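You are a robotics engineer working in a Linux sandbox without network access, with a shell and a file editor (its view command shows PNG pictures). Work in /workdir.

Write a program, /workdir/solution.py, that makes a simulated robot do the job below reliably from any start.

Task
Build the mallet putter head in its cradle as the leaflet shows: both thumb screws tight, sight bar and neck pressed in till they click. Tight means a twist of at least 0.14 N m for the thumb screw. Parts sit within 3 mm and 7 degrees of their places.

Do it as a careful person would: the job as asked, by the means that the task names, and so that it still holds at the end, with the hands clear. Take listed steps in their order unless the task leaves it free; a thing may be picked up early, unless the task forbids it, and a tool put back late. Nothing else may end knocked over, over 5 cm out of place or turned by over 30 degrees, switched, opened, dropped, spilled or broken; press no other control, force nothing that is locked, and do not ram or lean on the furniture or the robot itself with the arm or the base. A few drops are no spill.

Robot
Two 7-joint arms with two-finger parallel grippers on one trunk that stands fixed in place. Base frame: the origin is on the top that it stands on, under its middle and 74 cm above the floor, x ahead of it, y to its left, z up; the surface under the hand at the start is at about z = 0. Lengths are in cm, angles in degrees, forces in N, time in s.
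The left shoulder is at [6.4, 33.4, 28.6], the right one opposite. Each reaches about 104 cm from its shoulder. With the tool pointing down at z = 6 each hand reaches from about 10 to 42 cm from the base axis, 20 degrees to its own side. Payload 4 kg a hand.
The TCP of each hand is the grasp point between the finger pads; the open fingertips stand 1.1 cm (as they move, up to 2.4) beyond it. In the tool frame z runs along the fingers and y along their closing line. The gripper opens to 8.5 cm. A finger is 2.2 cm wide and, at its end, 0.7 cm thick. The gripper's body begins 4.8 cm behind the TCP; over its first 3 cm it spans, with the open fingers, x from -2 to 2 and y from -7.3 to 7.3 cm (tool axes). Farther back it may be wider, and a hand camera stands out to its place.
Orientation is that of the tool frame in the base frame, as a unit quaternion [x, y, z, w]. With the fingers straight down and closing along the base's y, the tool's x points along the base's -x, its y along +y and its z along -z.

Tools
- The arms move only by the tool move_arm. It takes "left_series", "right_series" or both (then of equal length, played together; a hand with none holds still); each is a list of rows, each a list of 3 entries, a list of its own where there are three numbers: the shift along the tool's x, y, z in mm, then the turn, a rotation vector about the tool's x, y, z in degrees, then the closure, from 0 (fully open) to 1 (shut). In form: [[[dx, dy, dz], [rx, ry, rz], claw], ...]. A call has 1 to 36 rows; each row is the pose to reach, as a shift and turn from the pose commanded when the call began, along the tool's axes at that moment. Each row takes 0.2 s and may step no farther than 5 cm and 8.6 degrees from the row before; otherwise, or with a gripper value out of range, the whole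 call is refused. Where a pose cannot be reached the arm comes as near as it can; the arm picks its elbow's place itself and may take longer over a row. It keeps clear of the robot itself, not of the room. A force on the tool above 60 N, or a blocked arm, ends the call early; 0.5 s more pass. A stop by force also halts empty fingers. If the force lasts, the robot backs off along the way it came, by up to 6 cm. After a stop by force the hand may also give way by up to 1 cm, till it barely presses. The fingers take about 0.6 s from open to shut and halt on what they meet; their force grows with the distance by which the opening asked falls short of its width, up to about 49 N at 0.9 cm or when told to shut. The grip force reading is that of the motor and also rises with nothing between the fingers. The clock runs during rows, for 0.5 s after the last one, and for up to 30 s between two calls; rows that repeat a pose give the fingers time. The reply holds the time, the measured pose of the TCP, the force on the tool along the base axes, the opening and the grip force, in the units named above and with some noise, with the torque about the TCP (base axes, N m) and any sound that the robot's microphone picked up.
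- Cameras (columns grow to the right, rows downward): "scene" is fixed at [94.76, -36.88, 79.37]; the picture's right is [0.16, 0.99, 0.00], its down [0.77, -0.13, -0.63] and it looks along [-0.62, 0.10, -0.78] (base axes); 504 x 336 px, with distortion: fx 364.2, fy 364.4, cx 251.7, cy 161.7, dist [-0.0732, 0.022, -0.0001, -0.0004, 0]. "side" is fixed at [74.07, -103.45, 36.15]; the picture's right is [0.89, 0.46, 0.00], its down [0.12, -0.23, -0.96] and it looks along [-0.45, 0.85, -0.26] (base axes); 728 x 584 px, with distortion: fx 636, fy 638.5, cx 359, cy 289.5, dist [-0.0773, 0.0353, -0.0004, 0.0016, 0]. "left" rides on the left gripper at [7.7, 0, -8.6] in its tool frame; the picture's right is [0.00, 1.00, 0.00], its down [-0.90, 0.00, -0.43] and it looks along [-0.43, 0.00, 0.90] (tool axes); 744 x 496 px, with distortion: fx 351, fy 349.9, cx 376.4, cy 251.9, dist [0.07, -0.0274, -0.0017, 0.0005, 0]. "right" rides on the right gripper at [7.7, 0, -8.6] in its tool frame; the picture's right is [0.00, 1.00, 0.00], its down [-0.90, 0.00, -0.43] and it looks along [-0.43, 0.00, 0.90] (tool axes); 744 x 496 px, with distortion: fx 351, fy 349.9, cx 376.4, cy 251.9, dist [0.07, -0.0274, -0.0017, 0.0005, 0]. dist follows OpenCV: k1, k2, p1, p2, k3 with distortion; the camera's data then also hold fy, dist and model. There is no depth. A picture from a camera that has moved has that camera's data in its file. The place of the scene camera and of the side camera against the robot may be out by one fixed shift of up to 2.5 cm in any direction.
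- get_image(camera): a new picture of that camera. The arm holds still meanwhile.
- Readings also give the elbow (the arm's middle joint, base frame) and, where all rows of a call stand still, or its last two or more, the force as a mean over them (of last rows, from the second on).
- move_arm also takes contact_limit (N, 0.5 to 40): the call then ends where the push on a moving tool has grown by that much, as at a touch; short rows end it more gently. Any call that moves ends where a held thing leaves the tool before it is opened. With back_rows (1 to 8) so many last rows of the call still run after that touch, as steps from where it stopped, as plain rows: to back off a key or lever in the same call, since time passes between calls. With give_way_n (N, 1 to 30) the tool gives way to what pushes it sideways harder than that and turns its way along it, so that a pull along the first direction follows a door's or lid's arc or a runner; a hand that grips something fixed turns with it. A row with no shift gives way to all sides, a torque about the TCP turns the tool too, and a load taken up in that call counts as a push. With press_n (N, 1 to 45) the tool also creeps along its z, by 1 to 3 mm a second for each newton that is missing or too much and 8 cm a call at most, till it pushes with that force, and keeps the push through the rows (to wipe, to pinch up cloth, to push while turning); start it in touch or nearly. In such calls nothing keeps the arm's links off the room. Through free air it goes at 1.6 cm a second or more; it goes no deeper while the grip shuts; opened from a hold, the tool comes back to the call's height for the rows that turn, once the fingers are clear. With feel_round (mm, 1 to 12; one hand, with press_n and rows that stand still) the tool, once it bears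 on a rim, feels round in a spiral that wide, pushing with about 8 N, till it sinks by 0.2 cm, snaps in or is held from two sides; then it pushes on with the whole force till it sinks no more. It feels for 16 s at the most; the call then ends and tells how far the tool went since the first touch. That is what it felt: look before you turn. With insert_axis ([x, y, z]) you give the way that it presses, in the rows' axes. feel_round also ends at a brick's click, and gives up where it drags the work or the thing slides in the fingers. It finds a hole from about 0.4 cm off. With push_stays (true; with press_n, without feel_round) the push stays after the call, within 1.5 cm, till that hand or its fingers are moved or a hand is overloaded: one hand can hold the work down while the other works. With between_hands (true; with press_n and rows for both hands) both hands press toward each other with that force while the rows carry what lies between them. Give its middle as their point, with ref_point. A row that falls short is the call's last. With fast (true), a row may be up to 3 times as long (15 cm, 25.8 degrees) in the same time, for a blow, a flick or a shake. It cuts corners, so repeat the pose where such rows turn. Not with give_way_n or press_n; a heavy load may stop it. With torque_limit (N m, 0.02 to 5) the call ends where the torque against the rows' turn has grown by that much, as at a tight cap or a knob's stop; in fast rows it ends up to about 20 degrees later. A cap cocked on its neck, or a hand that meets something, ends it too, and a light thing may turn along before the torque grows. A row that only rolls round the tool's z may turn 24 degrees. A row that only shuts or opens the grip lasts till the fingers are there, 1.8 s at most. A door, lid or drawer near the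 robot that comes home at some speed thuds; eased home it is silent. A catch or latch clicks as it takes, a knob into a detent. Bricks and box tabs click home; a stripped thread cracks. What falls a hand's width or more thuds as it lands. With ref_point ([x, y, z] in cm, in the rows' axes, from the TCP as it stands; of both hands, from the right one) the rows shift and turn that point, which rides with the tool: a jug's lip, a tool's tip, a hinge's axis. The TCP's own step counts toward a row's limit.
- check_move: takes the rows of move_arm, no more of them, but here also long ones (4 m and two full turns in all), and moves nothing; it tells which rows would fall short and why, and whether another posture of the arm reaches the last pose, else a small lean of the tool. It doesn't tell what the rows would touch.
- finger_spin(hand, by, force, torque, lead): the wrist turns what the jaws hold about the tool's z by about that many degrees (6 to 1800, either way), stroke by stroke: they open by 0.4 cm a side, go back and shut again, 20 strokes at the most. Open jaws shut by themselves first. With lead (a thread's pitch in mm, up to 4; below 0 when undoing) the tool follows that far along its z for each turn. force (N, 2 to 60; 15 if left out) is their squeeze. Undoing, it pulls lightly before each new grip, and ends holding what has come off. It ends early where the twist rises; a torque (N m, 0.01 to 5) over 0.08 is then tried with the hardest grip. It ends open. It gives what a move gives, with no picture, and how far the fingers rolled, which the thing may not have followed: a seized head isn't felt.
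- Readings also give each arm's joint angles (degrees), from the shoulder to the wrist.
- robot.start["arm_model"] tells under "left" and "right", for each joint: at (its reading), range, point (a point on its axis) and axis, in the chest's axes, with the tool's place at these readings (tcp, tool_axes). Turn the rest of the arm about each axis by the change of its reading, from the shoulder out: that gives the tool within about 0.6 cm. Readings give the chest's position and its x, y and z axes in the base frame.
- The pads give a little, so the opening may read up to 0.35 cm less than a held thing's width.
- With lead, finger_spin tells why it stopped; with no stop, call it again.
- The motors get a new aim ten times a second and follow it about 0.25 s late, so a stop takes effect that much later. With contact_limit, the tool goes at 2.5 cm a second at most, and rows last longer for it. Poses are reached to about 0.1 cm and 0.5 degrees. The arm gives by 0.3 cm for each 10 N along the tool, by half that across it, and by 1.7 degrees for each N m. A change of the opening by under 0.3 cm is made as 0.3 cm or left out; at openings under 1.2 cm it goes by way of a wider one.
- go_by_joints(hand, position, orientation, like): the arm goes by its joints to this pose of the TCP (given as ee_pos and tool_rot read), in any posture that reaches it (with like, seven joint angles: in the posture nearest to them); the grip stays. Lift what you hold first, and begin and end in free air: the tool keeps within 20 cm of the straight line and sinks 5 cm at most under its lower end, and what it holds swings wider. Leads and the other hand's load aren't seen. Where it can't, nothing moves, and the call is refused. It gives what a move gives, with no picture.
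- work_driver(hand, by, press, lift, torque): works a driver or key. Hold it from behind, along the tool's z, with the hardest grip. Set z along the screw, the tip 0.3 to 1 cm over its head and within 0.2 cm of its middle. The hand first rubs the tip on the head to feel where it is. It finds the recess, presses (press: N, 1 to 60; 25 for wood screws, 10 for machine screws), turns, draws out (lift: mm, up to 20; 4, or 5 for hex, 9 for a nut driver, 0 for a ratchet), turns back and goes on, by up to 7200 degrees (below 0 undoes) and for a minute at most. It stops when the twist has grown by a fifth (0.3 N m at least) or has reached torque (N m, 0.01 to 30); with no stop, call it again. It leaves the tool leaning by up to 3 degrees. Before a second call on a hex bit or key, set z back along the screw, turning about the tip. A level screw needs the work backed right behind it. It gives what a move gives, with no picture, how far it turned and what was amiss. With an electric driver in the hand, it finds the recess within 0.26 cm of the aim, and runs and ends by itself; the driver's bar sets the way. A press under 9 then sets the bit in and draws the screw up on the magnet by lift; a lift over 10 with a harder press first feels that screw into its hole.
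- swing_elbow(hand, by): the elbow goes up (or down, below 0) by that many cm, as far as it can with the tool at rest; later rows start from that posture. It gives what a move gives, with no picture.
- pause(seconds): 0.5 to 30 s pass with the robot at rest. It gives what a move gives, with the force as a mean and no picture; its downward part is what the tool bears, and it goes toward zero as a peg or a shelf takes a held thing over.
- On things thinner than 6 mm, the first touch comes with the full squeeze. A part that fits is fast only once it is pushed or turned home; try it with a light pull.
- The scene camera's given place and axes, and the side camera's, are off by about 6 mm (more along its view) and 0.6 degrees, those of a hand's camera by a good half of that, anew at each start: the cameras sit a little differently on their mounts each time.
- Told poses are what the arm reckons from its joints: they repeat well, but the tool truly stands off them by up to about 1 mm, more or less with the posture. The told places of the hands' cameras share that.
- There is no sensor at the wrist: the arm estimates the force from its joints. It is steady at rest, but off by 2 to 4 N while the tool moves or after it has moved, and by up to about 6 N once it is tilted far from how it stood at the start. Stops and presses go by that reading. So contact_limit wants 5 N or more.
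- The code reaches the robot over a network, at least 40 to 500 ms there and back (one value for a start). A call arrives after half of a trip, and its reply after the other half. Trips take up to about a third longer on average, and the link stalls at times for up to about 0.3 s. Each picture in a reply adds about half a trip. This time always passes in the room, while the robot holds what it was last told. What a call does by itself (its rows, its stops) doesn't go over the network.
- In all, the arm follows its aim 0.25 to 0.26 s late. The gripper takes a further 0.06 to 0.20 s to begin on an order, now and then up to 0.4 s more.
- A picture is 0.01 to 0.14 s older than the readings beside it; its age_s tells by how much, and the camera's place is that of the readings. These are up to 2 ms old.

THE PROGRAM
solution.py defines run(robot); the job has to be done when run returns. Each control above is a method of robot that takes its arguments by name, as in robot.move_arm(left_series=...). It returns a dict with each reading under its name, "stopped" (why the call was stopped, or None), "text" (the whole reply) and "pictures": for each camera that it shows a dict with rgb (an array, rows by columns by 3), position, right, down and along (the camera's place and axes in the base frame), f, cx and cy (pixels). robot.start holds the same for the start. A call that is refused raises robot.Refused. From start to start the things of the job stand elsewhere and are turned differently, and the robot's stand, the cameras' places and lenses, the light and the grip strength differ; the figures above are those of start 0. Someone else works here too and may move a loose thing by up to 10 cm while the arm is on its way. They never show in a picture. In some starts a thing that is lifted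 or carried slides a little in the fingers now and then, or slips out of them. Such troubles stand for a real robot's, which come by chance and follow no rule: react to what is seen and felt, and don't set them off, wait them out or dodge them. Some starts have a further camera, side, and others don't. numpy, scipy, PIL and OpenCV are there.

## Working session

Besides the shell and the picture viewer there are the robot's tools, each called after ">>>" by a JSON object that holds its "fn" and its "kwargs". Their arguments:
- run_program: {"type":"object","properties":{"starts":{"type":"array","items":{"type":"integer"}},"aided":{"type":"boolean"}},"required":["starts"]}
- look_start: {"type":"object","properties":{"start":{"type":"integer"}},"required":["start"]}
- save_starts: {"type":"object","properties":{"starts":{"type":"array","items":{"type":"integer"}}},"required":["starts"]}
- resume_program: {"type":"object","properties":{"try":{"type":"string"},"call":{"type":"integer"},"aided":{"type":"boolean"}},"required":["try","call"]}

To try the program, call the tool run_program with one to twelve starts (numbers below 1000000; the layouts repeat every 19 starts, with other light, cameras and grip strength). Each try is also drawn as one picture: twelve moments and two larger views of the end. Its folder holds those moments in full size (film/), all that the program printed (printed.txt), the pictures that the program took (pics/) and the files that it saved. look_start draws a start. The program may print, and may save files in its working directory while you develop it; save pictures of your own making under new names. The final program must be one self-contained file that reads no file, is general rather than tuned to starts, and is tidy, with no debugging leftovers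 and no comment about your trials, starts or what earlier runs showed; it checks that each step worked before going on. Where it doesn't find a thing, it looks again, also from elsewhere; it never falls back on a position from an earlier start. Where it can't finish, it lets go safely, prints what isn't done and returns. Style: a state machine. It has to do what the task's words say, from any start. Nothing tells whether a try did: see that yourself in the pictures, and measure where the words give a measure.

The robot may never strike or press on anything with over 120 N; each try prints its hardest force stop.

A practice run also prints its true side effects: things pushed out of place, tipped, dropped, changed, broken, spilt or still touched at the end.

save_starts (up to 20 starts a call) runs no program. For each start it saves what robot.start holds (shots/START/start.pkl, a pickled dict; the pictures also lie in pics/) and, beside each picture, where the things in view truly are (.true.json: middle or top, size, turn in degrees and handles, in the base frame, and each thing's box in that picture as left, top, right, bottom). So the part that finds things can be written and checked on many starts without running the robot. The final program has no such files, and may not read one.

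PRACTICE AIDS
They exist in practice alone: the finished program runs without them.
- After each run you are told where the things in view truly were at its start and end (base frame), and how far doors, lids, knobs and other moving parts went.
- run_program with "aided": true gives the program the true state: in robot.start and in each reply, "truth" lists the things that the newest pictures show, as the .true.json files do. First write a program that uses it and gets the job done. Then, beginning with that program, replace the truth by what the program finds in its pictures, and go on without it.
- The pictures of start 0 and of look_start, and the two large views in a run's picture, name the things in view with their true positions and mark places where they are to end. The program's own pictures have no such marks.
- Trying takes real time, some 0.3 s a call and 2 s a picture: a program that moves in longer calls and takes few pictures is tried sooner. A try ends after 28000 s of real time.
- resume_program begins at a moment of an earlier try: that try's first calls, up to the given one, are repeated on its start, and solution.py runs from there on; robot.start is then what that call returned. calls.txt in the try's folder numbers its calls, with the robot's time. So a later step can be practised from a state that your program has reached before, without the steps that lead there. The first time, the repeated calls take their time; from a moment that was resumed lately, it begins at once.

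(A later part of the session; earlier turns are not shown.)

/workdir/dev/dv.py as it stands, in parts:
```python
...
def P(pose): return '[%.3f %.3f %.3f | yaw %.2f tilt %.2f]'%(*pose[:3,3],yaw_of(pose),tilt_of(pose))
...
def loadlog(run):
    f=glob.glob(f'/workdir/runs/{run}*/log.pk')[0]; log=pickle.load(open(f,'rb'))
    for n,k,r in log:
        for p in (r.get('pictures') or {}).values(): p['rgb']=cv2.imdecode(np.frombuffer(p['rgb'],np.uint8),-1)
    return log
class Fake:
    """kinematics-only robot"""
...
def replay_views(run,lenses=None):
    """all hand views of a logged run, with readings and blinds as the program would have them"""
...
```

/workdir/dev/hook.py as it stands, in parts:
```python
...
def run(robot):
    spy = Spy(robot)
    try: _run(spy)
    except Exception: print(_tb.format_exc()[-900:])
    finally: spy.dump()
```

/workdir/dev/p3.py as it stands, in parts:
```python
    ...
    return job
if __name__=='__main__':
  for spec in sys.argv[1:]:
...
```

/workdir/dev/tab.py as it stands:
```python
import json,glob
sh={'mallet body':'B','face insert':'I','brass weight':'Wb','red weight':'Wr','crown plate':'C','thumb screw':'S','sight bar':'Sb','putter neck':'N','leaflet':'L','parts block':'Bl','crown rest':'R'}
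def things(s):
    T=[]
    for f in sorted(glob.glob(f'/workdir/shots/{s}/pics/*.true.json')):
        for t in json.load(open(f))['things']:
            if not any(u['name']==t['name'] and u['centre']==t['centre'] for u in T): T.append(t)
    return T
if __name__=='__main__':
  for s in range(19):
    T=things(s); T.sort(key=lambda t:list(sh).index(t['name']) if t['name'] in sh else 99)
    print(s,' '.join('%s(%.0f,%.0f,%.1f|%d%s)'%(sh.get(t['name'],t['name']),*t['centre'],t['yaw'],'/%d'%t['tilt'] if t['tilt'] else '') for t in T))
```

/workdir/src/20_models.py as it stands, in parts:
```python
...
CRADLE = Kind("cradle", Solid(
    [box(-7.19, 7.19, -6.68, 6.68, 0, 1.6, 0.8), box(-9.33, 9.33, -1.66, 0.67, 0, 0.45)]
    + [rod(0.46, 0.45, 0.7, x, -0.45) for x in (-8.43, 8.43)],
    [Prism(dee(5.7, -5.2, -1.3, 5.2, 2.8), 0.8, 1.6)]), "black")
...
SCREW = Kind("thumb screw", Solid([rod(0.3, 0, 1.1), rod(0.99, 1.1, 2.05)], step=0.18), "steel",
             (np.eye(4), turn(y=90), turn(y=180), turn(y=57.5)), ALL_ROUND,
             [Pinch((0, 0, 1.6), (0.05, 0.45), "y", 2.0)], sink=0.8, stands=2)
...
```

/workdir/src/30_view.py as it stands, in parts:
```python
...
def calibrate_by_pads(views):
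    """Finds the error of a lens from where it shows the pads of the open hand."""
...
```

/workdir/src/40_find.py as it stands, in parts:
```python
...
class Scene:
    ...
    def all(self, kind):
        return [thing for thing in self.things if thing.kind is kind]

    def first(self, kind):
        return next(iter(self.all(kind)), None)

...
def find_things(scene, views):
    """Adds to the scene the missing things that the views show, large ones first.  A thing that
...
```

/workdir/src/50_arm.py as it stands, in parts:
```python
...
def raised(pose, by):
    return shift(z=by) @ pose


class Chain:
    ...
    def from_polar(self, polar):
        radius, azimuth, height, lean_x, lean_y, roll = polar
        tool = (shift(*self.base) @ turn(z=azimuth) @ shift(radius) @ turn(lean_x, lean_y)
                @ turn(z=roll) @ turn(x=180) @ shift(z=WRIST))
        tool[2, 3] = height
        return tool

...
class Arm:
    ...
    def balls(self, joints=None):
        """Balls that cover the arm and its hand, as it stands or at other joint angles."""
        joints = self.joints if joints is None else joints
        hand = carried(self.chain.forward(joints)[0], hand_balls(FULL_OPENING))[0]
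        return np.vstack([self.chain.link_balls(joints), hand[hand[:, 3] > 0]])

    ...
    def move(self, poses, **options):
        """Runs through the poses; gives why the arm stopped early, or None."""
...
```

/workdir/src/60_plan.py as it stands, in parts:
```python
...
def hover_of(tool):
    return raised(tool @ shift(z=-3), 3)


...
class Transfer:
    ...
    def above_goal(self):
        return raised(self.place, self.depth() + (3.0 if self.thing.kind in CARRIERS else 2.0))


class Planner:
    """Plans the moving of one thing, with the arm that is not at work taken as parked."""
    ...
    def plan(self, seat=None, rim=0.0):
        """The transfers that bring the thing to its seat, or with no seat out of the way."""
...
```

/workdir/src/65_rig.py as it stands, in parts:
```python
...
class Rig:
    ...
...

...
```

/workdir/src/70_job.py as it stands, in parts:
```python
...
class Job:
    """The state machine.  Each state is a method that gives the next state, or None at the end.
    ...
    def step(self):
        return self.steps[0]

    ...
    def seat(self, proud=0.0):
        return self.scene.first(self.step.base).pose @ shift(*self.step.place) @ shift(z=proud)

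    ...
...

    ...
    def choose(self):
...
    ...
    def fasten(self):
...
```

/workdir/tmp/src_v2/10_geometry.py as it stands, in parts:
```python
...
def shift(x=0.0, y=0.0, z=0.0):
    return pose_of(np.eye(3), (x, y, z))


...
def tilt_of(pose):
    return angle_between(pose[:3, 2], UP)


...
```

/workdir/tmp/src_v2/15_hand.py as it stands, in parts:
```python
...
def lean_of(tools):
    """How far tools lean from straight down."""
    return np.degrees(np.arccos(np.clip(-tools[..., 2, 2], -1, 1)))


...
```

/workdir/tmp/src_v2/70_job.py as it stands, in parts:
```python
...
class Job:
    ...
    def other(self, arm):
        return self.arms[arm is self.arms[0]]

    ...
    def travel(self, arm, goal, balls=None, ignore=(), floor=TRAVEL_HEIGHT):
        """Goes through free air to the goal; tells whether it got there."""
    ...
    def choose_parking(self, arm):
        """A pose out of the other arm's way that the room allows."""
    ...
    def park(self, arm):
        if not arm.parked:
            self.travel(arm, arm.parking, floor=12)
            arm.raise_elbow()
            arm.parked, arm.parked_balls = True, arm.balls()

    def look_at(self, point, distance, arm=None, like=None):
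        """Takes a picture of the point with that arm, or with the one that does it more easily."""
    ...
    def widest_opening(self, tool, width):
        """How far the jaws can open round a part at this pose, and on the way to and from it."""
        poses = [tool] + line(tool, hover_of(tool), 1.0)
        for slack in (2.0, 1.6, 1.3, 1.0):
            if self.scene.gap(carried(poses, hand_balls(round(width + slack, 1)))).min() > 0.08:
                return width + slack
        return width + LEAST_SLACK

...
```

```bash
            ending = entry[1::2] + [raised(tool, 3)]
            self.reached[key] = router.straight(way[1], ending, self.ignore) if way else None
        return self.reached[key]

'''+s[b:]
s=s.replace('self.reach(a, transfer.pick, transfer.grip.width)','self.reach(a, transfer.pick, transfer.grip)').replace('self.reach(a, tool, self.grips[g].width)','self.reach(a, tool, self.grips[g])')
s=s.replace('''def viewpoints(scene, arm, point, distance, like):
    """Costs and tool poses from which the arm's camera sees the point well, the handiest first."""''','''def viewpoints(scene, arm, point, distance, like, eyes):
    """Costs and tool poses from which the arm's camera sees the point well, the handiest first.
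    like: a pose to keep near.  eyes: places from which it has been looked at already."""''')
s=s.replace('''    costs[scene.gap(carried(tools, hand_balls(FULL_OPENING))) < 1.5] = np.inf
''','''    for eye in eyes:
        costs += 3 * np.exp(-(((tools @ MOUNT)[:, :3, 3] - eye) ** 2).sum(1) / (0.5 * distance) ** 2)
    costs[scene.gap(carried(tools, hand_balls(FULL_OPENING))) < 1.5] = np.inf
''')
open(P,'w').write(s)

A='src/50_arm.py'
sub(A,'''        reply = getattr(self.robot, control)(**arguments)
        self.readings.update(reply)
        return reply
''','''        try:
            reply = getattr(self.robot, control)(**arguments)
        except self.robot.Refused as refusal:
            return {"stopped": f"refused: {refusal}", "text": ""}
        self.readings.update(reply)
        self.sounds += str(reply.get("heard") or "")
        return reply
''')
sub(A,'''        self.open_views = []
''','''        self.open_views, self.sounds = [], ""
''')
sub(A,'''        reply = self.robot.check_move(**{self.side + "_series": self.rows(poses)})
        return "fall short" not in reply["text"]
''','''        poses = poses[::-(len(poses) // 36 + 1)][::-1]
        return "fall short" not in self.call("check_move", **{self.side + "_series": self.rows(poses)})["text"]
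''')
E
cat > src/65_rig.py <<'E'


# ------------------------------------------------------------------------------------------------
# Both arms in the scene
# ------------------------------------------------------------------------------------------------

SURVEY_HEIGHT = 31.0
NEAR, WIDE, FAR = 20.0, 25.0, 38.0


class Rig:
    """Moves the arms through free air, one at a time, and looks about with their cameras."""

    def __init__(self, robot, scene):
        readings = dict(robot.start)
        self.scene, self.eyes = scene, []
        self.arms = [Arm(robot, side, readings) for side in ("left", "right")]

    def other(self, arm):
        return self.arms[arm is self.arms[0]]

    def look(self, arm):
        """A picture from where the hand is.  The first few with open jaws calibrate the lens."""
        view = arm.look(self.other(arm))
        if arm.opening > FULL_OPENING - 0.05 and len(arm.open_views) < 6:
            arm.open_views.append(view)
            calibrate_by_pads(arm.open_views)
        return view

    def travel(self, arm, goal, balls=None, ignore=(), floor=TRAVEL_HEIGHT):
        """Goes through free air to the goal; tells whether it got there."""
        balls = hand_balls(round(max(arm.opening, arm.asked), 1)) if balls is None else balls
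        router = Router(self.scene, arm, self.other(arm).balls())
        way = router.route(arm.joints, arm.tool, goal, balls, ignore, floor)
        if way is None or not arm.can_reach(way[0]):
            return False
        arm.parked = False
        if arm.move(way[0]):
            return False
        distance, angle = difference(arm.tool, goal)
        return distance < 1.0 and angle < 3

    def rise(self, arm):
        arm.move(line(arm.tool, raised(arm.tool, max(SURVEY_HEIGHT - arm.tool[2, 3], 0.1))))

    def choose_parking(self, arm):
        """A pose out of the other arm's way that the room allows."""
        outward, balls = 1 if arm.side == "left" else -1, hand_balls(FULL_OPENING)
        router = Router(self.scene, arm, self.other(arm).balls())
        for azimuth in (35, 15, 0, -12, -25):
            pose = arm.chain.from_polar((28, outward * azimuth, SURVEY_HEIGHT, 0, 0, 0))
            way = router.route(arm.joints, arm.tool, pose, balls)
            if way and self.scene.gap(carried(pose, balls))[0] > 1:
                arm.parking, arm.parked_balls = pose, arm.balls(way[1])
                return
        arm.parking, arm.parked_balls = arm.tool, arm.balls()

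    def park(self, arm):
        if arm.parked:
            return
        if not self.travel(arm, arm.parking, floor=12):
            self.rise(arm)
            arm.raise_elbow()
            self.travel(arm, arm.parking, floor=12)
        arm.raise_elbow()
        arm.parked, arm.parked_balls = True, arm.balls()

    def send(self, choices, opening):
        """Brings a hand to one of the choices (cost, arm, pose), the cheapest that can be reached,
        with the other arm parked.  Gives that choice, or None."""
        for choice in sorted(choices, key=lambda choice: choice[0] + 0.5 * choice[1].parked):
            _, arm, pose = choice
            router = Router(self.scene, arm, self.other(arm).parked_balls)
            if router.route(arm.joints, arm.tool, pose, hand_balls(opening), (), TRAVEL_HEIGHT):
                self.park(self.other(arm))
                arm.asked = opening
                if self.travel(arm, pose):
                    arm.raise_elbow()
                    return choice
        return None

    def look_at(self, point, distance, arm=None, like=None):
        """A picture of the point from a new side, by that arm if it can; or None."""
        choice = self.send([
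            (cost + 3 * (arm not in (None, each)), each, tool) for each in self.arms
            for cost, tool in viewpoints(self.scene, each, point, distance,
                                         each.tool if like is None else like, self.eyes)], FULL_OPENING)
        if choice is None:
            return None
        view = self.look(choice[1])
        self.eyes.append(view.eye)
        return view

    def widest_opening(self, tool, width):
        """How far the jaws can open round a part at this pose, and on the way to and from it."""
        poses = [tool] + line(tool, hover_of(tool), 1.0)
        for slack in (2.0, 1.6, 1.3, 1.0):
            if self.scene.gap(carried(poses, hand_balls(round(width + slack, 1)))).min() > 0.08:
                return width + slack
        return width + LEAST_SLACK
E
cat > src/70_job.py <<'E'


# ------------------------------------------------------------------------------------------------
# The job
# ------------------------------------------------------------------------------------------------

TIGHT = 0.2
MOST_TRIES = 20


class Step:
    """A step of the leaflet.  place: the part's seat on its base.  rim: the height, on the base,
    from which the part is guided.  For a part that has to be fastened, proud: how far above its
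    seat it stands before that; spot: where on it the fingertips go; yaws: how they may be turned."""

    def __init__(self, name, kind, base, place, rim, proud=0.0, spot=None, yaws=range(0, 360, 30)):
        self.name, self.kind, self.base, self.place, self.rim = name, kind, base, place, rim
        self.proud, self.spot, self.yaws = proud, spot, yaws
        self.tries, self.fast = 0, not proud


def leaflet_steps():
    sides = ("left", "right")
    return ([Step("mallet body into the cradle", BODY, CRADLE, (0, 0, 0.8), 1.6),
             Step("face insert into its slot", INSERT, BODY, (0, -4.67, 0.4), 2.6)]
            + [Step(f"{kind.name} into the {side} {row} pocket", kind, BODY, (*place, 0.4), 1.8)
               for kind, row, places in ((BRASS, "front", FRONT_POCKETS), (RED, "rear", REAR_POCKETS))
               for side, place in zip(sides, places)]
            + [Step("crown plate on to the body", CROWN, BODY, (0, 0, 1.8), 2.6)]
            + [Step(f"{side} thumb screw in and tight", SCREW, BODY, (*place, 1.5), 2.6, 0.3, (0, 0, 1.25))
               for side, place in zip(sides, SCREW_HOLES)]
            + [Step("sight bar pressed in", BAR, CROWN, (0, 0.4, 0), 0.8, 0.4, (0, 0, 1.0)),
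               Step("neck pressed in", NECK, BODY, (*SOCKET, 0.4), 2.6, 0.4, (0, 0.6, 5.25), (90, 270))])


class Job:
    """The state machine.  Each state is a method that gives the next state, or None at the end.

    survey - inspect - choose - locate - plan - approach - pick - carry - align - lower - release
    - check, and for screws, sight bar and neck on to fasten - tighten or press - check.  A part
    that needs a new grip, or is in the way, goes from release back to choose.  search, lost,
    put_back and give_up deal with what goes wrong.
    """

    def __init__(self, robot):
        self.scene, self.steps = Scene(), leaflet_steps()
        self.rig = Rig(robot, self.scene)
        self.arm = self.part = self.transfer = self.hold = self.target = None
        self.views, self.sights, self.banned = [], [], []
        self.aside, self.misses = False, 0

    def run(self):
        state = self.survey
        while state:
            state = state()

    # -- helpers ---------------------------------------------------------------------------------

    @property
    def step(self):
        return self.steps[0]

    @property
    def cradle(self):
        return self.scene.first(CRADLE)

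    def seat(self, proud=0.0):
        return self.scene.first(self.step.base).pose @ shift(*self.step.place) @ shift(z=proud)

    def rim(self):
        return self.scene.first(self.step.base).pose[2, 3] + self.step.rim

    def take_in(self, views, point):
        """Brings the scene round a point up to date."""
        known = len(self.scene.loose())
        review_things(self.scene, views, point)
        find_things(self.scene, views[-1:])
        if len(self.scene.loose()) < known:
            self.plan_search(point)

    def plan_search(self, point):
        """Lists the sights in which to seek a part: round that point, then all over the table."""
        spots = [apply(self.cradle.pose, (x, y, 0)) for x in (0, 22, -22, 42, -42) for y in (3, -20)]
        spots.sort(key=lambda spot: np.linalg.norm(spot - point))
        self.sights = ([(point, WIDE + 3), (point, WIDE)] + [(spot, FAR) for spot in spots]
                       + [(spot, WIDE) for spot in spots])

    def anchor(self, view):
        """Measures the cradle and then what is in it, as this hand sees them from here."""
        group = [thing for thing in self.scene.things if thing.seated]
        others = [thing for thing in self.scene.around(self.cradle, 0.0) if not thing.seated]
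        reaches = reaches_for(0.3, view.scale(self.cradle.centre))
        fit_edges(group, [view], (0.3, 0.3, 0.15, 0.05, 0.05, 1.0), reaches, others)
        group.remove(self.cradle)
        if group:
            fit_edges(group, [view], (0.05, 0.05, 0.002, 0.01, 0.01, 0.4), reaches[-3:], others + [self.cradle])

    def in_seat(self, view):
        """The step's part as the picture shows it in its seat, or None."""
        kind, proud = self.step.kind, self.step.proud
        search = Search(self.scene, kind, [view], self.part)
        part = max((search.measure(self.seat(height), (0.06, 0.06, 0.03 + proud / 4, 0.5, 0.5, 1), 0.2)
                    for height in {0.0, proud}), key=lambda reading: reading.edges)
        telling = kind not in (BODY, INSERT)
        return part if part.edges > 0.5 and (part.colour > 0.25 or not telling) else None

    def draft(self, part, aside, ignore=()):
        """The first transfer on the part's way to its seat or out of the way, or None."""
        planner = Planner(self.scene, self.rig.arms, part, self.banned, ignore)
        transfers = planner.plan() if aside else planner.plan(self.seat(self.step.proud), self.rim())
        return next(iter(transfers), None)

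    def holding(self):
        width = self.transfer.grip.width
        return max(width - 0.5, 0.1) < self.arm.opening < width + 0.3

    def back_off(self):
        hover = hover_of(self.arm.tool)
        self.arm.move(line(self.arm.tool, hover, 1.5))
        self.arm.settle(hover, 0.5)

    def setback(self, why, state):
        """Counts a failed try, and goes on with that state unless there have been too many."""
        print(f"{self.step.name}: {why}")
        self.step.tries += 1
        return state if self.step.tries < MOST_TRIES else self.give_up

    # -- finding the parts -----------------------------------------------------------------------

    def survey(self):
        """Looks over the table with both hands, and calibrates their cameras."""
        rig = self.rig
        for arm in rig.arms:
            arm.open_views.append(arm.view(arm.robot.start["pictures"][arm.side], rig.other(arm)))
        views = [arm.open_views[0] for arm in rig.arms]
        for arm in rig.arms:
            rig.rise(arm)
        for azimuth in (25, 45, 0):
            for arm, inward in zip(rig.arms, (-1, 1)):
                pose = arm.chain.from_polar((31, inward * azimuth, SURVEY_HEIGHT, 0, 0, 0))
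                rig.travel(arm, pose, floor=SURVEY_HEIGHT - 3)
                views.append(rig.look(arm))
            find_things(self.scene, views)
            if self.cradle:
                self.cradle.seated = True
                for arm in rig.arms:
                    rig.choose_parking(arm)
                self.plan_search(self.cradle.centre)
                return self.inspect
        print("The cradle is nowhere to be seen.")
        return self.give_up

    def inspect(self):
        """Has a close look at the cradle, for loose parts in it and round it."""
        view = self.rig.look_at(self.cradle.centre, WIDE)
        if view:
            self.anchor(view)
            self.take_in([view], self.cradle.centre)
        return self.choose

    def choose(self):
        """Takes the next part that the leaflet asks for, or first what lies on it or in its seat."""
        if not self.steps:
            return self.finish
        if self.sights and any(kind.pinches for kind in self.scene.missing()):
            return self.search
        parts = [thing for thing in self.scene.loose() if thing.kind is self.step.kind]
        if not parts:
            self.step.tries += MOST_TRIES // 3
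            self.plan_search(self.cradle.centre)
            return self.setback(f"no {self.step.kind.name} is to be seen", self.search)
        part = max(parts, key=lambda thing: (thing is self.part, thing.score))
        ghosts = [(Thing(part.kind, self.seat(lift)), 0.35) for lift in (0.2, 1.5, 3.0)]
        ghosts += [(Thing(part.kind, raised(part.pose, 1.0)), -0.2)]
        self.part = next((thing for thing in self.scene.loose() if thing is not part
                          and any(thing.overlaps(*ghost) for ghost in ghosts)), part)
        self.aside = self.part is not part
        return self.locate

    def search(self):
        """Takes one more look for missing parts."""
        point, distance = self.sights.pop(0)
        view = self.rig.look_at(point, distance)
        if view:
            review_things(self.scene, [view], point)
            find_things(self.scene, [view])
        return self.choose

    def locate(self):
        """Has a close look at the part and at what lies round it, and a second one if in doubt."""
        part, self.views = self.part, []
        draft = self.draft(part, self.aside)
        for _ in range(2):
            point = part.centre
            view = self.rig.look_at(point, WIDE if part.kind in CARRIERS else NEAR,
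                                    draft and draft.arm, draft and draft.pick)
            if view is None:
                return self.setback(f"no place from which to see the {part.kind.name}", self.inspect)
            self.views.append(view)
            part.scale = 0.0
            self.take_in(self.views, point)
            if part not in self.scene.things:
                return self.setback(f"the {part.kind.name} is not where it was seen", self.choose)
            if part.score > CLEAR and part.usual and part.spread is not LOOSE:
                break
        return self.plan

    # -- moving a part ---------------------------------------------------------------------------

    def plan(self):
        """Finds a grip and a way for the part; if other parts allow none, one of them goes first."""
        part = self.part
        self.transfer = self.draft(part, self.aside)
        if self.transfer:
            return self.approach
        near = self.scene.around(part, 6.0) + self.scene.around(Thing(self.step.kind, self.seat()), 6.0)
        near = [thing for thing in self.scene.loose() if thing in near and thing is not part]
        near.sort(key=lambda thing: np.linalg.norm(thing.centre - part.centre))
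        if near and self.draft(part, self.aside, near):
            for thing in [thing for thing in near if self.draft(part, self.aside, [thing])] + near:
                if self.draft(thing, True):
                    self.part, self.aside = thing, True
                    return self.setback(f"the {thing.kind.name} is in the way", self.locate)
        self.banned = []
        self.step.tries += 2
        return self.setback(f"no grip found for the {part.kind.name}", self.locate)

    def approach(self):
        """Goes to just over the part, and measures it once more from there."""
        transfer, part, rig = self.transfer, self.part, self.rig
        arm = self.arm = transfer.arm
        self.banned.append((arm, transfer.pick))
        rig.park(rig.other(arm))
        arm.asked = rig.widest_opening(transfer.pick, transfer.grip.width)
        if not (rig.travel(arm, hover_of(transfer.pick)) and arm.can_reach([transfer.pick])):
            return self.setback(f"the hand cannot get to the {part.kind.name} like this", self.plan)
        views = [rig.look(arm)] + self.views * (part.spread is LOOSE)
        fresh = Search(self.scene, part.kind, views, part).measure(part.pose, part.spread, 0.3)
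        distance, angle = part.kind.mismatch(fresh.pose, part.pose)
        if fresh.score < LIKELY or distance > 0.5 or angle > 12:
            return self.setback(f"the {part.kind.name} does not lie as it did", self.locate)
        transfer.pick = part.kind.alike(fresh.pose, part.pose) @ inverse(part.pose) @ transfer.pick
        part.adopt(fresh)
        return self.pick

    def pick(self):
        """Lowers the open jaws round the part, shuts them and lifts it."""
        transfer, arm, part = self.transfer, self.arm, self.part
        near = between(transfer.pick, hover_of(transfer.pick), 0.35)
        if not arm.move(line(arm.tool, near, 1.0), contact_limit=15):
            arm.move(line(near, transfer.pick, 0.4), contact_limit=10)
        if difference(arm.tool, transfer.pick)[0] > 0.25:
            self.back_off()
            return self.setback("the fingers met something on their way down", self.locate)
        arm.settle(transfer.pick, 0.03)
        opening = arm.asked
        arm.set_opening(0.0)
        if not self.holding():
            why = f"the jaws shut to {arm.opening:.2f} cm, which is not the {part.kind.name}"
            arm.set_opening(opening)
            self.back_off()
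            return self.setback(why, self.locate)
        self.hold = Hold(part.kind, inverse(transfer.grip.pose), self.rig.look(arm))
        part.held, self.misses, arm.sounds = True, 0, ""
        arm.move(line(arm.tool, raised(arm.tool, 3.0), 0.75))
        return self.carry

    def carry(self):
        """Takes the part to just over its goal."""
        transfer, arm = self.transfer, self.arm
        arrived = (self.holding() and self.rig.travel(arm, transfer.above_goal(), transfer.balls(), [self.part])
                   and arm.can_reach([transfer.place]))
        if not self.holding():
            return self.lost
        if not arrived:
            self.banned.append((arm, transfer.place))
            return self.setback(f"no way with the {self.part.kind.name} like this", self.put_back)
        return self.align

    def put_back(self):
        """Makes the place where the part was taken its goal."""
        if self.transfer.back:
            return self.release
        self.transfer.turn_back()
        return self.carry

    def align(self):
        """Measures, in one picture, how the part sits in the fingers and where it is to go."""
        transfer, part = self.transfer, self.part
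        view = self.rig.look(self.arm)
        self.hold.follow(view)
        part.pose = view.tool @ self.hold.pose
        if transfer.to_seat:
            self.anchor(view)
            transfer.goal = part.kind.alike(self.seat(self.step.proud), transfer.goal)
            transfer.rim = self.rim()
        if part.kind.round:
            transfer.goal = part.kind.alike(transfer.goal, part.pose)
        transfer.place = transfer.goal @ inverse(self.hold.pose)
        return self.lower

    def lower(self):
        """Lowers the part to its goal.  If it lands on the rim, it is measured anew, and from then
        on the hand also feels round for the way in."""
        transfer, arm = self.transfer, self.arm
        depth = transfer.depth()
        above = raised(transfer.place, depth + 0.4)

        def short():
            return arm.tool[2, 3] - transfer.place[2, 3]

        if not arm.move(line(arm.tool, above, 0.8), contact_limit=10):
            arm.settle(above)
            if self.holding():
                arm.move(line(above, raised(transfer.place, -0.05), 0.2), contact_limit=8)
        if self.holding() and depth > 0.3 and 0.25 < short() < depth + (0.3 if self.misses else -0.4):
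            arm.move([arm.tool] * 3, press_n=12, feel_round=3, insert_axis=(-arm.tool[2, :3]).tolist())
        if not self.holding():
            return self.lost
        if short() < max(0.25 if transfer.to_seat else 0.5, depth - 0.4):
            return self.release
        self.misses += 1
        if self.misses > 2 and transfer.back:
            return self.release
        arm.move(line(arm.tool, transfer.above_goal(), 1.0))
        if not self.holding():
            return self.lost
        if self.misses < 3:
            return self.align
        self.misses = 0
        return self.setback(f"the {self.part.kind.name} does not go down to its place", self.put_back)

    def release(self):
        """Lets go of the part and draws the hand back."""
        transfer, arm, part = self.transfer, self.arm, self.part
        part.pose, part.spread, part.held = arm.tool @ self.hold.pose, FIRM, False
        arm.set_opening(self.rig.widest_opening(arm.tool, transfer.grip.width))
        self.back_off()
        part.pose, part.scale = transfer.goal, 0.0
        if transfer.back:
            return self.inspect
        self.banned, self.rig.eyes = [], []
        self.step.tries += not transfer.to_seat
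        if self.step.tries >= MOST_TRIES:
            return self.give_up
        return self.check if transfer.to_seat else self.choose

    def lost(self):
        """The part has left the fingers; it may have fallen into its seat, or lies near the hand."""
        part = self.part
        part.pose, part.held = self.arm.tool @ self.hold.pose, False
        self.scene.things.remove(part)
        self.back_off()
        self.banned, self.rig.eyes = [], []
        self.plan_search(part.centre * (1, 1, 0))
        over_seat = self.transfer.to_seat and np.linalg.norm((part.pose - self.seat())[:2, 3]) < 4
        return self.setback(f"the {part.kind.name} slipped out of the fingers",
                            self.check if over_seat else self.choose)

    # -- finishing a step ------------------------------------------------------------------------

    def check(self):
        """Looks whether the part sits in its seat, if need be from two sides."""
        step, scene, views, reading = self.step, self.scene, [], None
        point = (self.cradle.centre + self.seat()[:3, 3]) / 2
        while reading is None and len(views) < 2:
            views.append(self.rig.look_at(point, WIDE - 2, self.arm))
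            if views[-1] is None:
                return self.setback("no place from which to see the cradle", self.check)
            self.anchor(views[-1])
            reading = self.in_seat(views[-1])
        if self.part in scene.things:
            scene.things.remove(self.part)
        if reading is None:
            step.fast = not step.proud
            self.take_in(views, point)
            self.plan_search(point)
            return self.setback(f"the {step.kind.name} is not in its seat", self.choose)
        part = self.part = reading
        seat = self.seat(0.0 if step.fast else step.proud)
        part.pose = flat(*part.pose[:2, 3], seat[2, 3], yaw_of(part.pose)) if part.kind in CARRIERS else seat
        part.seated = True
        scene.things.append(part)
        if not step.fast:
            return self.fasten
        print("Done:", self.steps.pop(0).name)
        self.banned, self.rig.eyes = [], []
        return self.choose

    def fasten(self):
        """Brings a hand upright over the part: open to turn a screw, shut to press anything else."""
        step, screw = self.step, self.step.kind is SCREW
        width = SCREW.pinches[0].width * screw
        grips = [shift(*step.spot) @ turn(z=yaw) @ DOWN @ shift(z=-tip_reach(width)) for yaw in step.yaws]
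        hovers = np.array([raised(self.seat() @ grip, 4.0) for grip in grips])
        choices = [(strain + abs(arm.chain.to_polar(hover)[5]) / 90, arm, hover) for arm in self.rig.arms
                   for hover, strain in zip(hovers, arm.chain.strain(hovers)) if np.isfinite(strain)]
        choice = self.rig.send(choices, 1.7 * width)
        if choice is None:
            return self.setback(f"no way to the {step.kind.name}", self.check)
        self.arm, grip = choice[1], inverse(self.seat()) @ raised(choice[2], -4.0)
        self.anchor(self.rig.look(self.arm))
        self.target = self.seat() @ grip
        return self.tighten if screw else self.press

    def tighten(self):
        """Turns the screw down with the fingers till it takes the twist."""
        step, arm = self.step, self.arm
        start = raised(self.target, step.proud)
        arm.move(line(arm.tool, start, 0.8), contact_limit=10)
        if difference(arm.tool, start)[0] < 0.25:
            arm.settle(start)
            for _ in range(3):
                reply = arm.call("finger_spin", hand=arm.side, by=1800, force=20, torque=TIGHT, lead=1)
                if reply["stopped"]:
                    step.fast = True
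                    break
        self.back_off()
        return self.check if step.fast else self.setback("the screw is not tight yet", self.check)

    def press(self):
        """Feels for the top of the part, and presses it down till it clicks."""
        step, arm = self.step, self.arm

        def proud():
            return arm.tool[2, 3] - self.target[2, 3]

        def clicked():
            return "snap" in arm.sounds or "click" in arm.sounds

        above = raised(self.target, step.proud + 0.6)
        if not arm.move(line(arm.tool, above, 1.0), contact_limit=10):
            arm.settle(above)
            arm.move(line(above, self.target, 0.2), contact_limit=8)
        if proud() < step.proud + 0.25:
            arm.move([arm.tool] * 10, press_n=45)
            if not clicked():
                arm.move(line(arm.tool, raised(arm.tool, -0.45), 0.1))
            step.fast = proud() < (0.3 if clicked() else 0.12)
        self.back_off()
        return self.check if step.fast else self.setback("it has not clicked home", self.check)

    # -- the end ---------------------------------------------------------------------------------

    def finish(self):
        for arm in self.rig.arms:
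            self.rig.park(arm)
        print("The putter head is built.")

    def give_up(self):
        """Sets down what the hand holds, takes both hands away and tells what is left to do."""
        if self.part and self.part.held:
            self.arm.move(line(self.arm.tool, raised(self.arm.tool, -self.arm.tool[2, 3]), 0.5), contact_limit=8)
            self.arm.set_opening(self.transfer.grip.width + LEAST_SLACK)
            self.back_off()
        for arm in self.rig.arms:
            if arm.parking is not None:
                self.rig.park(arm)
        print("Not done: " + "; ".join(step.name for step in self.steps) + ".")


def run(robot):
    Job(robot).run()
E
python3 - <<'E'
def sub(f,a,b):
    s=open(f).read(); assert s.count(a)==1,(f,a); open(f,'w').write(s.replace(a,b))
P='/workdir/src/60_plan.py'
sub(P,'''        self.to_seat = False

''','''        self.to_seat = self.back = False

    def turn_back(self):
        self.place, self.goal = self.pick, self.pick @ inverse(self.grip.pose)
        self.rim -= self.depth()
        self.to_seat, self.back = False, True

''')
E
python3 - <<'E'
f='/workdir/dev/hook.py'; s=open(f).read()
a=s.index('_fit = fit_edges'); b=s.index('_STOP = None')
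s=s[:a]+'''_fit = fit_edges
def fit_edges(things, views, spread, reaches, others=(), axes=np.eye(3), lens=None):
    before = things[0].pose if things else None
    r = _fit(things, views, spread, reaches, others, axes, lens)
    import sys; who = sys._getframe(1).f_code.co_name; who2 = sys._getframe(2).f_code.co_name
    if things and (who == 'anchor' or who2 in ('approach', '__init__')):
        A = pose_of(axes, things[0].centre); B = before @ inverse(things[0].pose) @ A
        _note('   fit', who, things[0].kind.name, '%.2f' % r.mean(), _D(B, A))
    return r
_measure = Search.measure
def _meas(self, pose, spread, error):
    t = _measure(self, pose, spread, error)
    if error == 0.2: _note('   seat', t.kind.name, '%.2f/%.2f' % (t.edges, t.colour), _D(pose, t.pose))
    return t
Search.measure = _meas
_hfit = Hold.fit; _HF = []
def _hf(self, *a): t = _hfit(self, *a); _HF.append(t.edges); return t
Hold.fit = _hf
_follow = Hold.follow
def _fol(self, view):
    b = self.pose; del _HF[:]; _follow(self, view)
    _note('   follow n%d firm %.2f slid %.2f' % (len(self.imprint.points), _HF[0], max(_HF[1:])), _D(np.eye(4), inverse(self.pads) @ self.pose @ inverse(b) @ self.pads))
Hold.follow = _fol
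_plan = Planner.plan; _COST = [0]
def _pl(self, *a): r = _plan(self, *a); _COST[0] = '%.1f n%d' % (self.cost, len(r)) if r else '-'; return r
Planner.plan = _pl
def _jobrun(job):
    state = job.survey; _print = print; said = []
    def _say(*a):
        _note('>>', *a)
        if not str(a[0]).startswith('Done'): said.append(' '.join(a))
    globals()['print'] = _say
    try:
        while state:
            name = state.__name__; _note(name.upper(), 't=%.0f' % job.rig.arms[0].readings['time']); state = state()
            if name in ('inspect', 'locate', 'search'):
                for th in job.scene.things if name == 'inspect' else [job.part] if name == 'locate' else []: _note('   ', th.kind.name, _P(th.pose), '%.2f/%.2f s%.0f' % (th.edges, th.colour, th.scale), 'LOOSE' if th.spread is LOOSE else '')
                if job.scene.missing(): _note('    missing', [k.name for k in job.scene.missing()])
            if name == 'plan' and job.transfer:
                tr = job.transfer; _note('    %s w%.1f seat=%s cost %s pick' % (tr.arm.side, tr.grip.width, tr.to_seat, _COST[0]), tr.arm.chain.to_polar(tr.pick).round(), 'place', tr.arm.chain.to_polar(tr.place).round(), _P(tr.goal))
            if name == 'align': _note('    place z %.2f' % job.transfer.place[2, 3])
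            if name == 'fasten' and job.target is not None: _note('    target z %.2f' % job.target[2, 3])
            if _STOP and _STOP(job, name): break
    finally:
        globals()['print'] = _print
        _print(len(said) - 1, 'setbacks:', ' | '.join(t.split(': ', 1)[-1][:60] for t in said[:-1][:6]), '\\n', said[-1][:150] if said else '')
'''+s[b:]
s=s.replace("elif name != 'check_move' and (opts or extra or r.get('stopped')):","elif name == 'check_move':\n                if 'fall short' in r['text']: _note('   #%d check' % len(s.log), r['text'][:300])\n            elif opts or extra or r.get('stopped'):")
s=s.replace("t = _tm.time(); r = getattr(s._r, name)(**kw); s.wall += _tm.time() - t","t = _tm.time()\n            try: r = getattr(s._r, name)(**kw)\n            except s.Refused as e: _note('   REFUSED', name, str(e)[:300]); raise\n            s.wall += _tm.time() - t")
open(f,'w').write(s)
E
export OMP_NUM_THREADS=1 OPENBLAS_NUM_THREADS=1; ./build.sh dev
(python3 dev/d1.py 19 20 21 22 23 > tmp/o1.txt 2>&1 &  python3 dev/d1.py 24 26 27 30 31 > tmp/o2.txt 2>&1; wait); cat tmp/o1.txt tmp/o2.txt | cut -c1-520
```

```text
2356 solution.py
19 cal 1s find 5s MISSING [] Cr 0.78/0.88 | L 0.00/0.00 d0.5 t0/0 | Bl 0.41/0.89 d0.6 t0/0 | B 0.82/0.87 d0.1 t0/0 | C 0.66/0.82 d0.1 t7/8 | R 0.80/0.87 d0.0 t0/0 | Sb 0.78/0.86 d0.1 t0/0 | Wb 0.74/0.81 d0.0 t0/0 | Wr 0.69/0.87 d0.1 t0/0 | N 0.75/0.69 d0.2 t90/90 | Wb 0.76/0.72 d0.1 t0/0 | !!S 0.61/0.81 d0.6 t179/0 | Wr 0.65/0.74 d0.3 t0/0 | I 0.67/0.67 d0.7 t0/0 | S 0.58/0.69 d0.1 t90/90
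20 cal 1s find 4s MISSING [] Cr 0.79/0.90 | L 0.00/0.00 d0.5 t0/0 | Bl 0.85/0.96 d0.1 t0/0 | B 0.72/0.69 d0.0 t0/0 | C 0.83/0.95 d0.1 t0/0 | R 0.79/0.93 d0.1 t0/0 | Wb 0.92/0.93 d0.2 t0/0 | Sb 0.86/0.84 d0.2 t0/0 | Wr 0.74/0.95 d0.2 t0/0 | Wr 0.75/0.85 d0.1 t0/0 | Wb 0.68/0.77 d0.1 t90/90 | S 0.71/0.68 d0.1 t0/0 | N 0.79/0.56 d0.2 t90/90 | S 0.76/0.62 d0.1 t0/0 | I 0.91/0.49 d0.1 t0/0
21 cal 1s find 5s MISSING [] Cr 0.65/0.84 | L 0.00/0.00 d0.6 t0/0 | Bl 0.87/0.91 d0.1 t0/0 | B 0.86/0.79 d0.2 t0/0 | C 0.80/0.94 d0.1 t6/6 | R 0.66/0.91 d0.1 t0/0 | Wb 0.77/0.90 d0.2 t0/0 | Wr 0.78/0.85 d0.2 t0/0 | Wr 0.75/0.88 d0.1 t0/0 | Sb 0.77/0.78 d0.0 t0/0 | I 0.92/0.61 d0.1 t0/0 | S 0.71/0.74 d0.1 t0/0 | S 0.66/0.79 d0.0 t0/0 | N 0.49/0.82 d0.1 t89/90 | Wb 0.56/0.59 d0.4 t0/0
22 cal 1s find 5s MISSING [] Cr 0.75/0.80 | L 0.00/0.00 d0.6 t0/0 | Bl 0.87/0.94 d0.0 t0/0 | B 0.83/0.91 d0.1 t0/0 | C 0.87/0.95 d0.1 t0/0 | R 0.86/0.94 d0.0 t0/0 | Sb 0.91/0.77 d0.1 t27/28 | I 0.89/0.78 d0.1 t0/0 | Wr 0.76/0.84 d0.1 t0/0 | Wr 0.74/0.80 d0.1 t0/0 | S 0.80/0.72 d0.0 t0/0 | Wb 0.74/0.74 d0.1 t0/0 | Wb 0.69/0.68 d0.2 t0/0 | S 0.61/0.58 d0.0 t57/57 | !!N 0.38/0.60 d1.5 t90/90
23 cal 1s find 5s MISSING [] Cr 0.70/0.84 | L 0.00/0.00 d0.3 t0/0 | Bl 0.78/0.88 d0.1 t0/0 | B 0.78/0.86 d0.2 t0/0 | C 0.75/0.81 d0.2 t4/5 | R 0.55/0.92 | Sb 0.74/0.87 d0.1 t0/0 | Wr 0.70/0.89 d0.0 t0/0 | Wr 0.68/0.90 d0.1 t0/0 | Wb 0.70/0.87 d0.3 t0/0 | N 0.75/0.72 d0.2 t89/90 | S 0.70/0.81 d0.1 t2/0 | Wb 0.65/0.84 d0.1 t0/0 | I 0.83/0.58 d0.1 t0/0 | S 0.70/0.61 d0.0 t0/0
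24 cal 1s find 4s MISSING [] Cr 0.74/0.80 | L 0.00/0.00 d0.4 t0/0 | Bl 0.79/0.86 d0.1 t0/0 | B 0.83/0.90 d0.1 t0/0 | C 0.56/0.68 d0.4 t4/7 | R 0.92/0.74 | Sb 0.78/0.86 d0.1 t0/0 | Wr 0.73/0.94 d0.1 t0/0 | Wb 0.74/0.91 d0.1 t0/0 | Wr 0.78/0.86 d0.1 t0/0 | Wb 0.73/0.90 d0.1 t0/0 | !!S 0.89/0.71 d0.1 t0/180 | S 0.83/0.75 d0.0 t0/0 | I 0.91/0.55 d0.1 t0/0 | !!N 0.51/0.60 d81.6 t90/3
26 cal 1s find 4s MISSING ['sight bar'] Cr 0.81/0.89 | L 0.00/0.00 d0.3 t0/0 | Bl 0.75/0.84 d0.2 t0/0 | B 0.33/0.88 d0.6 t0/0 | C 0.73/0.88 d0.2 t7/9 | R 0.73/0.93 d0.1 t0/0 | Wr 0.76/0.92 d0.1 t0/0 | I 0.92/0.72 d0.2 t0/0 | Wr 0.85/0.78 d0.1 t0/0 | Wb 0.77/0.77 d0.2 t0/0 | Wb 0.74/0.73 d0.2 t0/0 | N 0.58/0.85 d0.2 t89/90 | !!S 0.64/0.69 d1.4 t66/0 | !!S 0.62/0.66 d0.7 t57/0
27 cal 1s find 4s MISSING [] Cr 0.73/0.85 | L 0.00/0.00 d0.6 t0/0 | Bl 0.67/0.92 d0.2 t0/0 | B 0.82/0.86 d0.1 t0/0 | C 0.70/0.88 d0.1 t11/10 | R 0.76/0.86 d0.1 t0/0 | Wb 0.83/0.82 d0.0 t0/0 | Sb 0.78/0.82 d0.2 t0/0 | S 0.80/0.74 d0.0 t179/180 | I 0.87/0.64 d0.1 t0/0 | N 0.61/0.83 d0.2 t90/90 | Wr 0.63/0.86 d0.1 t89/90 | Wr 0.66/0.76 d0.1 t89/90 | !!S 0.57/0.81 d1.2 t57/0 | Wb 0.56/0.77 d0.1 t89/90
30 cal 1s find 7s MISSING [] Cr 0.71/0.92 | L 0.00/0.00 d0.1 t0/0 | Bl 0.78/0.91 d0.2 t0/0 | B 0.72/0.93 d0.1 t0/0 | C 0.91/0.84 d0.0 t0/0 | R 0.79/0.94 | Sb 0.79/0.81 d0.1 t0/0 | Wr 0.65/0.85 d0.1 t0/0 | Wr 0.65/0.79 d0.1 t0/0 | S 0.65/0.75 d0.1 t0/0 | N 0.55/0.77 d0.1 t90/90 | Wb 0.68/0.61 d0.1 t0/0 | I 0.68/0.58 d0.1 t0/0 | S 0.65/0.54 d0.1 t6/0 | Wb 0.65/0.54 d0.3 t0/0
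31 cal 1s find 4s MISSING [] Cr 0.62/0.75 | L 0.00/0.00 d0.1 t0/0 | Bl 0.80/0.92 d0.1 t0/0 | B 0.82/0.90 d0.1 t0/0 | C 0.82/0.90 d0.6 t0/5 | R 0.63/0.75 d0.1 t0/0 | Sb 0.84/0.88 d0.1 t0/0 | Wb 0.78/0.89 d0.1 t0/0 | Wr 0.76/0.89 d0.1 t0/0 | I 0.93/0.69 d0.1 t0/0 | Wr 0.75/0.85 d0.1 t0/0 | N 0.77/0.70 d0.1 t90/90 | S 0.63/0.74 d0.0 t0/0 | S 0.64/0.71 d0.1 t0/0 | Wb 0.49/0.60 d0.2 t89/90
```

```bash
cd /workdir && cat > dev/p2.py <<'E'
"""planner test: scene from a survey log (small parts set to their true way up), Fake arms, no vision"""
import sys; sys.path.insert(0,'/workdir/dev')
from dv import *
from tab import things
import dv
def setup(run):
    log=loadlog(run); vs=replay_views(run)
    for side in('left','right'): calibrate_by_pads([v for v in vs[:4] if v.side==side])
    f=Fake(log[0][2]); job=Job(f); rig=job.rig; sc=job.scene
    class V: eye=np.zeros(3)
    rig.look=lambda arm:V
    for arm in rig.arms: rig.rise(arm)
    for arm,i in zip(rig.arms,(-1,1)): assert rig.travel(arm,arm.chain.from_polar((31,i*25,31,0,0,0)),floor=28)
    find_things(sc,vs[:4]); sc.first(CRADLE).seated=True
    T=[u for u in things(int(run.split('start')[1])%19) if u['name']=='thumb screw']
    for t in sc.all(SCREW):
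        u=min(T,key=lambda u:np.linalg.norm(t.centre-u['centre']))
        if u['tilt'] in(0,180): t.pose=shift(*u['centre'][:2])@SCREW.rests[2*(u['tilt']==180)]
    for arm in rig.arms: job.rig.choose_parking(arm)
    return job,f
_plan=Planner.plan; C=[0]
def pl(self,*a): r=_plan(self,*a); C[0]=self.cost if r else 0; return r
Planner.plan=pl
def test(run):
    job,f=setup(run); rig=job.rig; sc=job.scene; out=[]; t0=time.time(); n=0; dv.print=lambda *a:None
    while job.steps and n<26:
        n+=1
        if job.choose()!=job.locate: out.append('(no %s)'%job.steps.pop(0).kind.name); job.sights=[]; continue
        d=job.draft(job.part,job.aside); rig.look_at(job.part.centre,20,d and d.arm,d and d.pick) or out.append('NOLOOK')
        t=time.time(); st=job.plan()
        if st!=job.approach:
            if job.aside: st=job.plan()
            if st!=job.approach: out.append('FAIL '+job.part.kind.name+P(job.part.pose)); job.steps.pop(0); continue
        tr=job.transfer; arm=job.arm=tr.arm; rig.park(rig.other(arm)); arm.asked=rig.widest_opening(tr.pick,tr.grip.width)
        ok=rig.travel(arm,hover_of(tr.pick)); arm.move([tr.pick]); arm.move([raised(tr.pick,3)]); arm.asked=tr.grip.width
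        ok2=rig.travel(arm,tr.above_goal(),tr.balls(),[job.part]); arm.move([tr.place]); arm.move([hover_of(tr.place)])
        job.part.pose=job.seat() if tr.to_seat else tr.goal; rig.eyes=[]
        nm=job.part.kind.name.split()[-1][:5] if 'weight' not in job.part.kind.name else job.part.kind.name[:3]
        if not(tr.to_seat and C[0]<2.5 and ok and ok2 and lean_of(tr.place)<5): out.append('%s%s:%s%s %d/%d c%.1f%s%s'%('*' if job.aside else '',nm,arm.side[0].upper(),'' if tr.to_seat else '>(%.0f,%.0f,t%.0f)'%(*tr.goal[:2,3],tilt_of(tr.goal)),lean_of(tr.pick),lean_of(tr.place),C[0],' %.0fs'%(time.time()-t) if time.time()-t>8 else '','' if ok and ok2 else ' NOTRAVEL'))
        if tr.to_seat:
            job.part.seated=True; rig.look_at(sc.first(CRADLE).centre,23,arm) or out.append('NOCHECK')
            if job.step.proud:
                job.anchor=lambda v:None
                if job.fasten()==job.check: out.append('NOFASTEN')
            job.steps.pop(0)
    print(run[4:],'sim %.0f cpu %.0f'%(f.r['time'],time.time()-t0),' | '.join(out),flush=True)
if __name__=='__main__':
  for r in sys.argv[1:]: test(r if '_' in r else f'008_start{r}')
E
rm dev/p3.py; export OMP_NUM_THREADS=1 OPENBLAS_NUM_THREADS=1
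(timeout 560 python3 dev/p2.py 19 20 21 22 23 > tmp/o1.txt 2>&1 &  timeout 560 python3 dev/p2.py 27 24 26 30 31 > tmp/o2.txt 2>&1; wait); cat tmp/o1.txt tmp/o2.txt | cut -c1-620
```

```text
start19 sim 268 cpu 55 *bra:L>(32,-6,t0) 0/0 c1.7 | red:R>(42,-47,t90) 4/14 c11.7 | red:R>(43,-48,t0) 44/45 c7.4 | screw:R 45/44 c7.7 | neck:L>(54,-35,t0) 45/44 c8.8
start20 sim 286 cpu 36 *red:L>(39,-15,t0) 0/0 c1.8 | *bra:L>(37,-3,t90) 0/0 c4.8 | bra:L>(38,-1,t90) 0/0 c11.1 | bra:L>(38,-2,t0) 45/45 c7.6 | screw:R 0/0 c0.1 NOTRAVEL | neck:L>(-5,-15,t90) 0/0 c13.3 | neck:L>(29,-30,t0) 45/44 c8.9
start21 sim 239 cpu 13 *bar:L>(32,-2,t0) 0/0 c1.8 | inser:R 15/14 c2.2 | bra:L 14/14 c2.7 | neck:R 29/60 c11.0
start22 sim 263 cpu 25 *bra:L>(35,5,t0) 0/0 c1.7 | red:L 14/14 c3.7 | screw:R 40/14 c4.0 | bar:L 15/14 c2.2 | neck:R>(36,-42,t0) 30/60 c9.0
start23 sim 196 cpu 15 neck:R 44/44 c6.7
start27 sim 339 cpu 75 bra:L>(13,-7,t90) 0/0 c11.8 | bra:L>(14,-6,t0) 45/45 c7.3 | red:L>(16,-9,t90) 0/0 c10.9 | red:L>(14,-6,t0) 45/45 c7.3 | red:L>(44,-17,t90) 0/0 c12.4 | red:L>(43,-17,t0) 45/45 c7.3 | screw:L>(34,4,t90) 60/30 c13.5 | screw:L 60/30 c5.4 | screw:L 30/29 c4.9 | neck:L>(32,-40,t0) 30/59 c8.7
start24 sim 190 cpu 30 screw:R>(38,-42,t180) 0/0 c18.1 | screw:R>(39,-42,t90) 60/30 c13.7 | screw:R 60/30 c5.4 | bar:R 15/14 c2.2 | NOLOOK | FAIL putter neck[9.393 39.996 0.639 | yaw -132.97 tilt 90.00]
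start26 sim 238 cpu 31 *red:L>(41,-18,t0) 0/0 c1.9 | *bra:L>(39,-11,t0) 0/0 c2.3 | *bra:L>(32,-14,t0) 0/0 c1.8 | inser:R 30/29 c4.8 | screw:L 14/14 c1.1 | screw:L 30/29 c5.7 | (no sight bar) | neck:R 44/45 c8.4
start30 sim 211 cpu 18 screw:R 14/15 c1.1 | bar:R 15/15 c2.7 | neck:R>(40,-59,t90) 0/0 c9.6 | neck:R 45/45 c6.0
start31 sim 252 cpu 31 *bar:L>(39,-4,t0) 0/0 c1.8 | *bra:L>(31,3,t90) 0/0 c5.2 | inser:R 15/14 c2.3 | bra:L 29/29 c3.5 | bra:L>(33,3,t90) 0/0 c10.6 | bra:L>(32,3,t0) 45/45 c7.3 | red:L 14/14 c1.8 | screw:L 14/14 c1.1 | neck:R 30/60 c8.9
```

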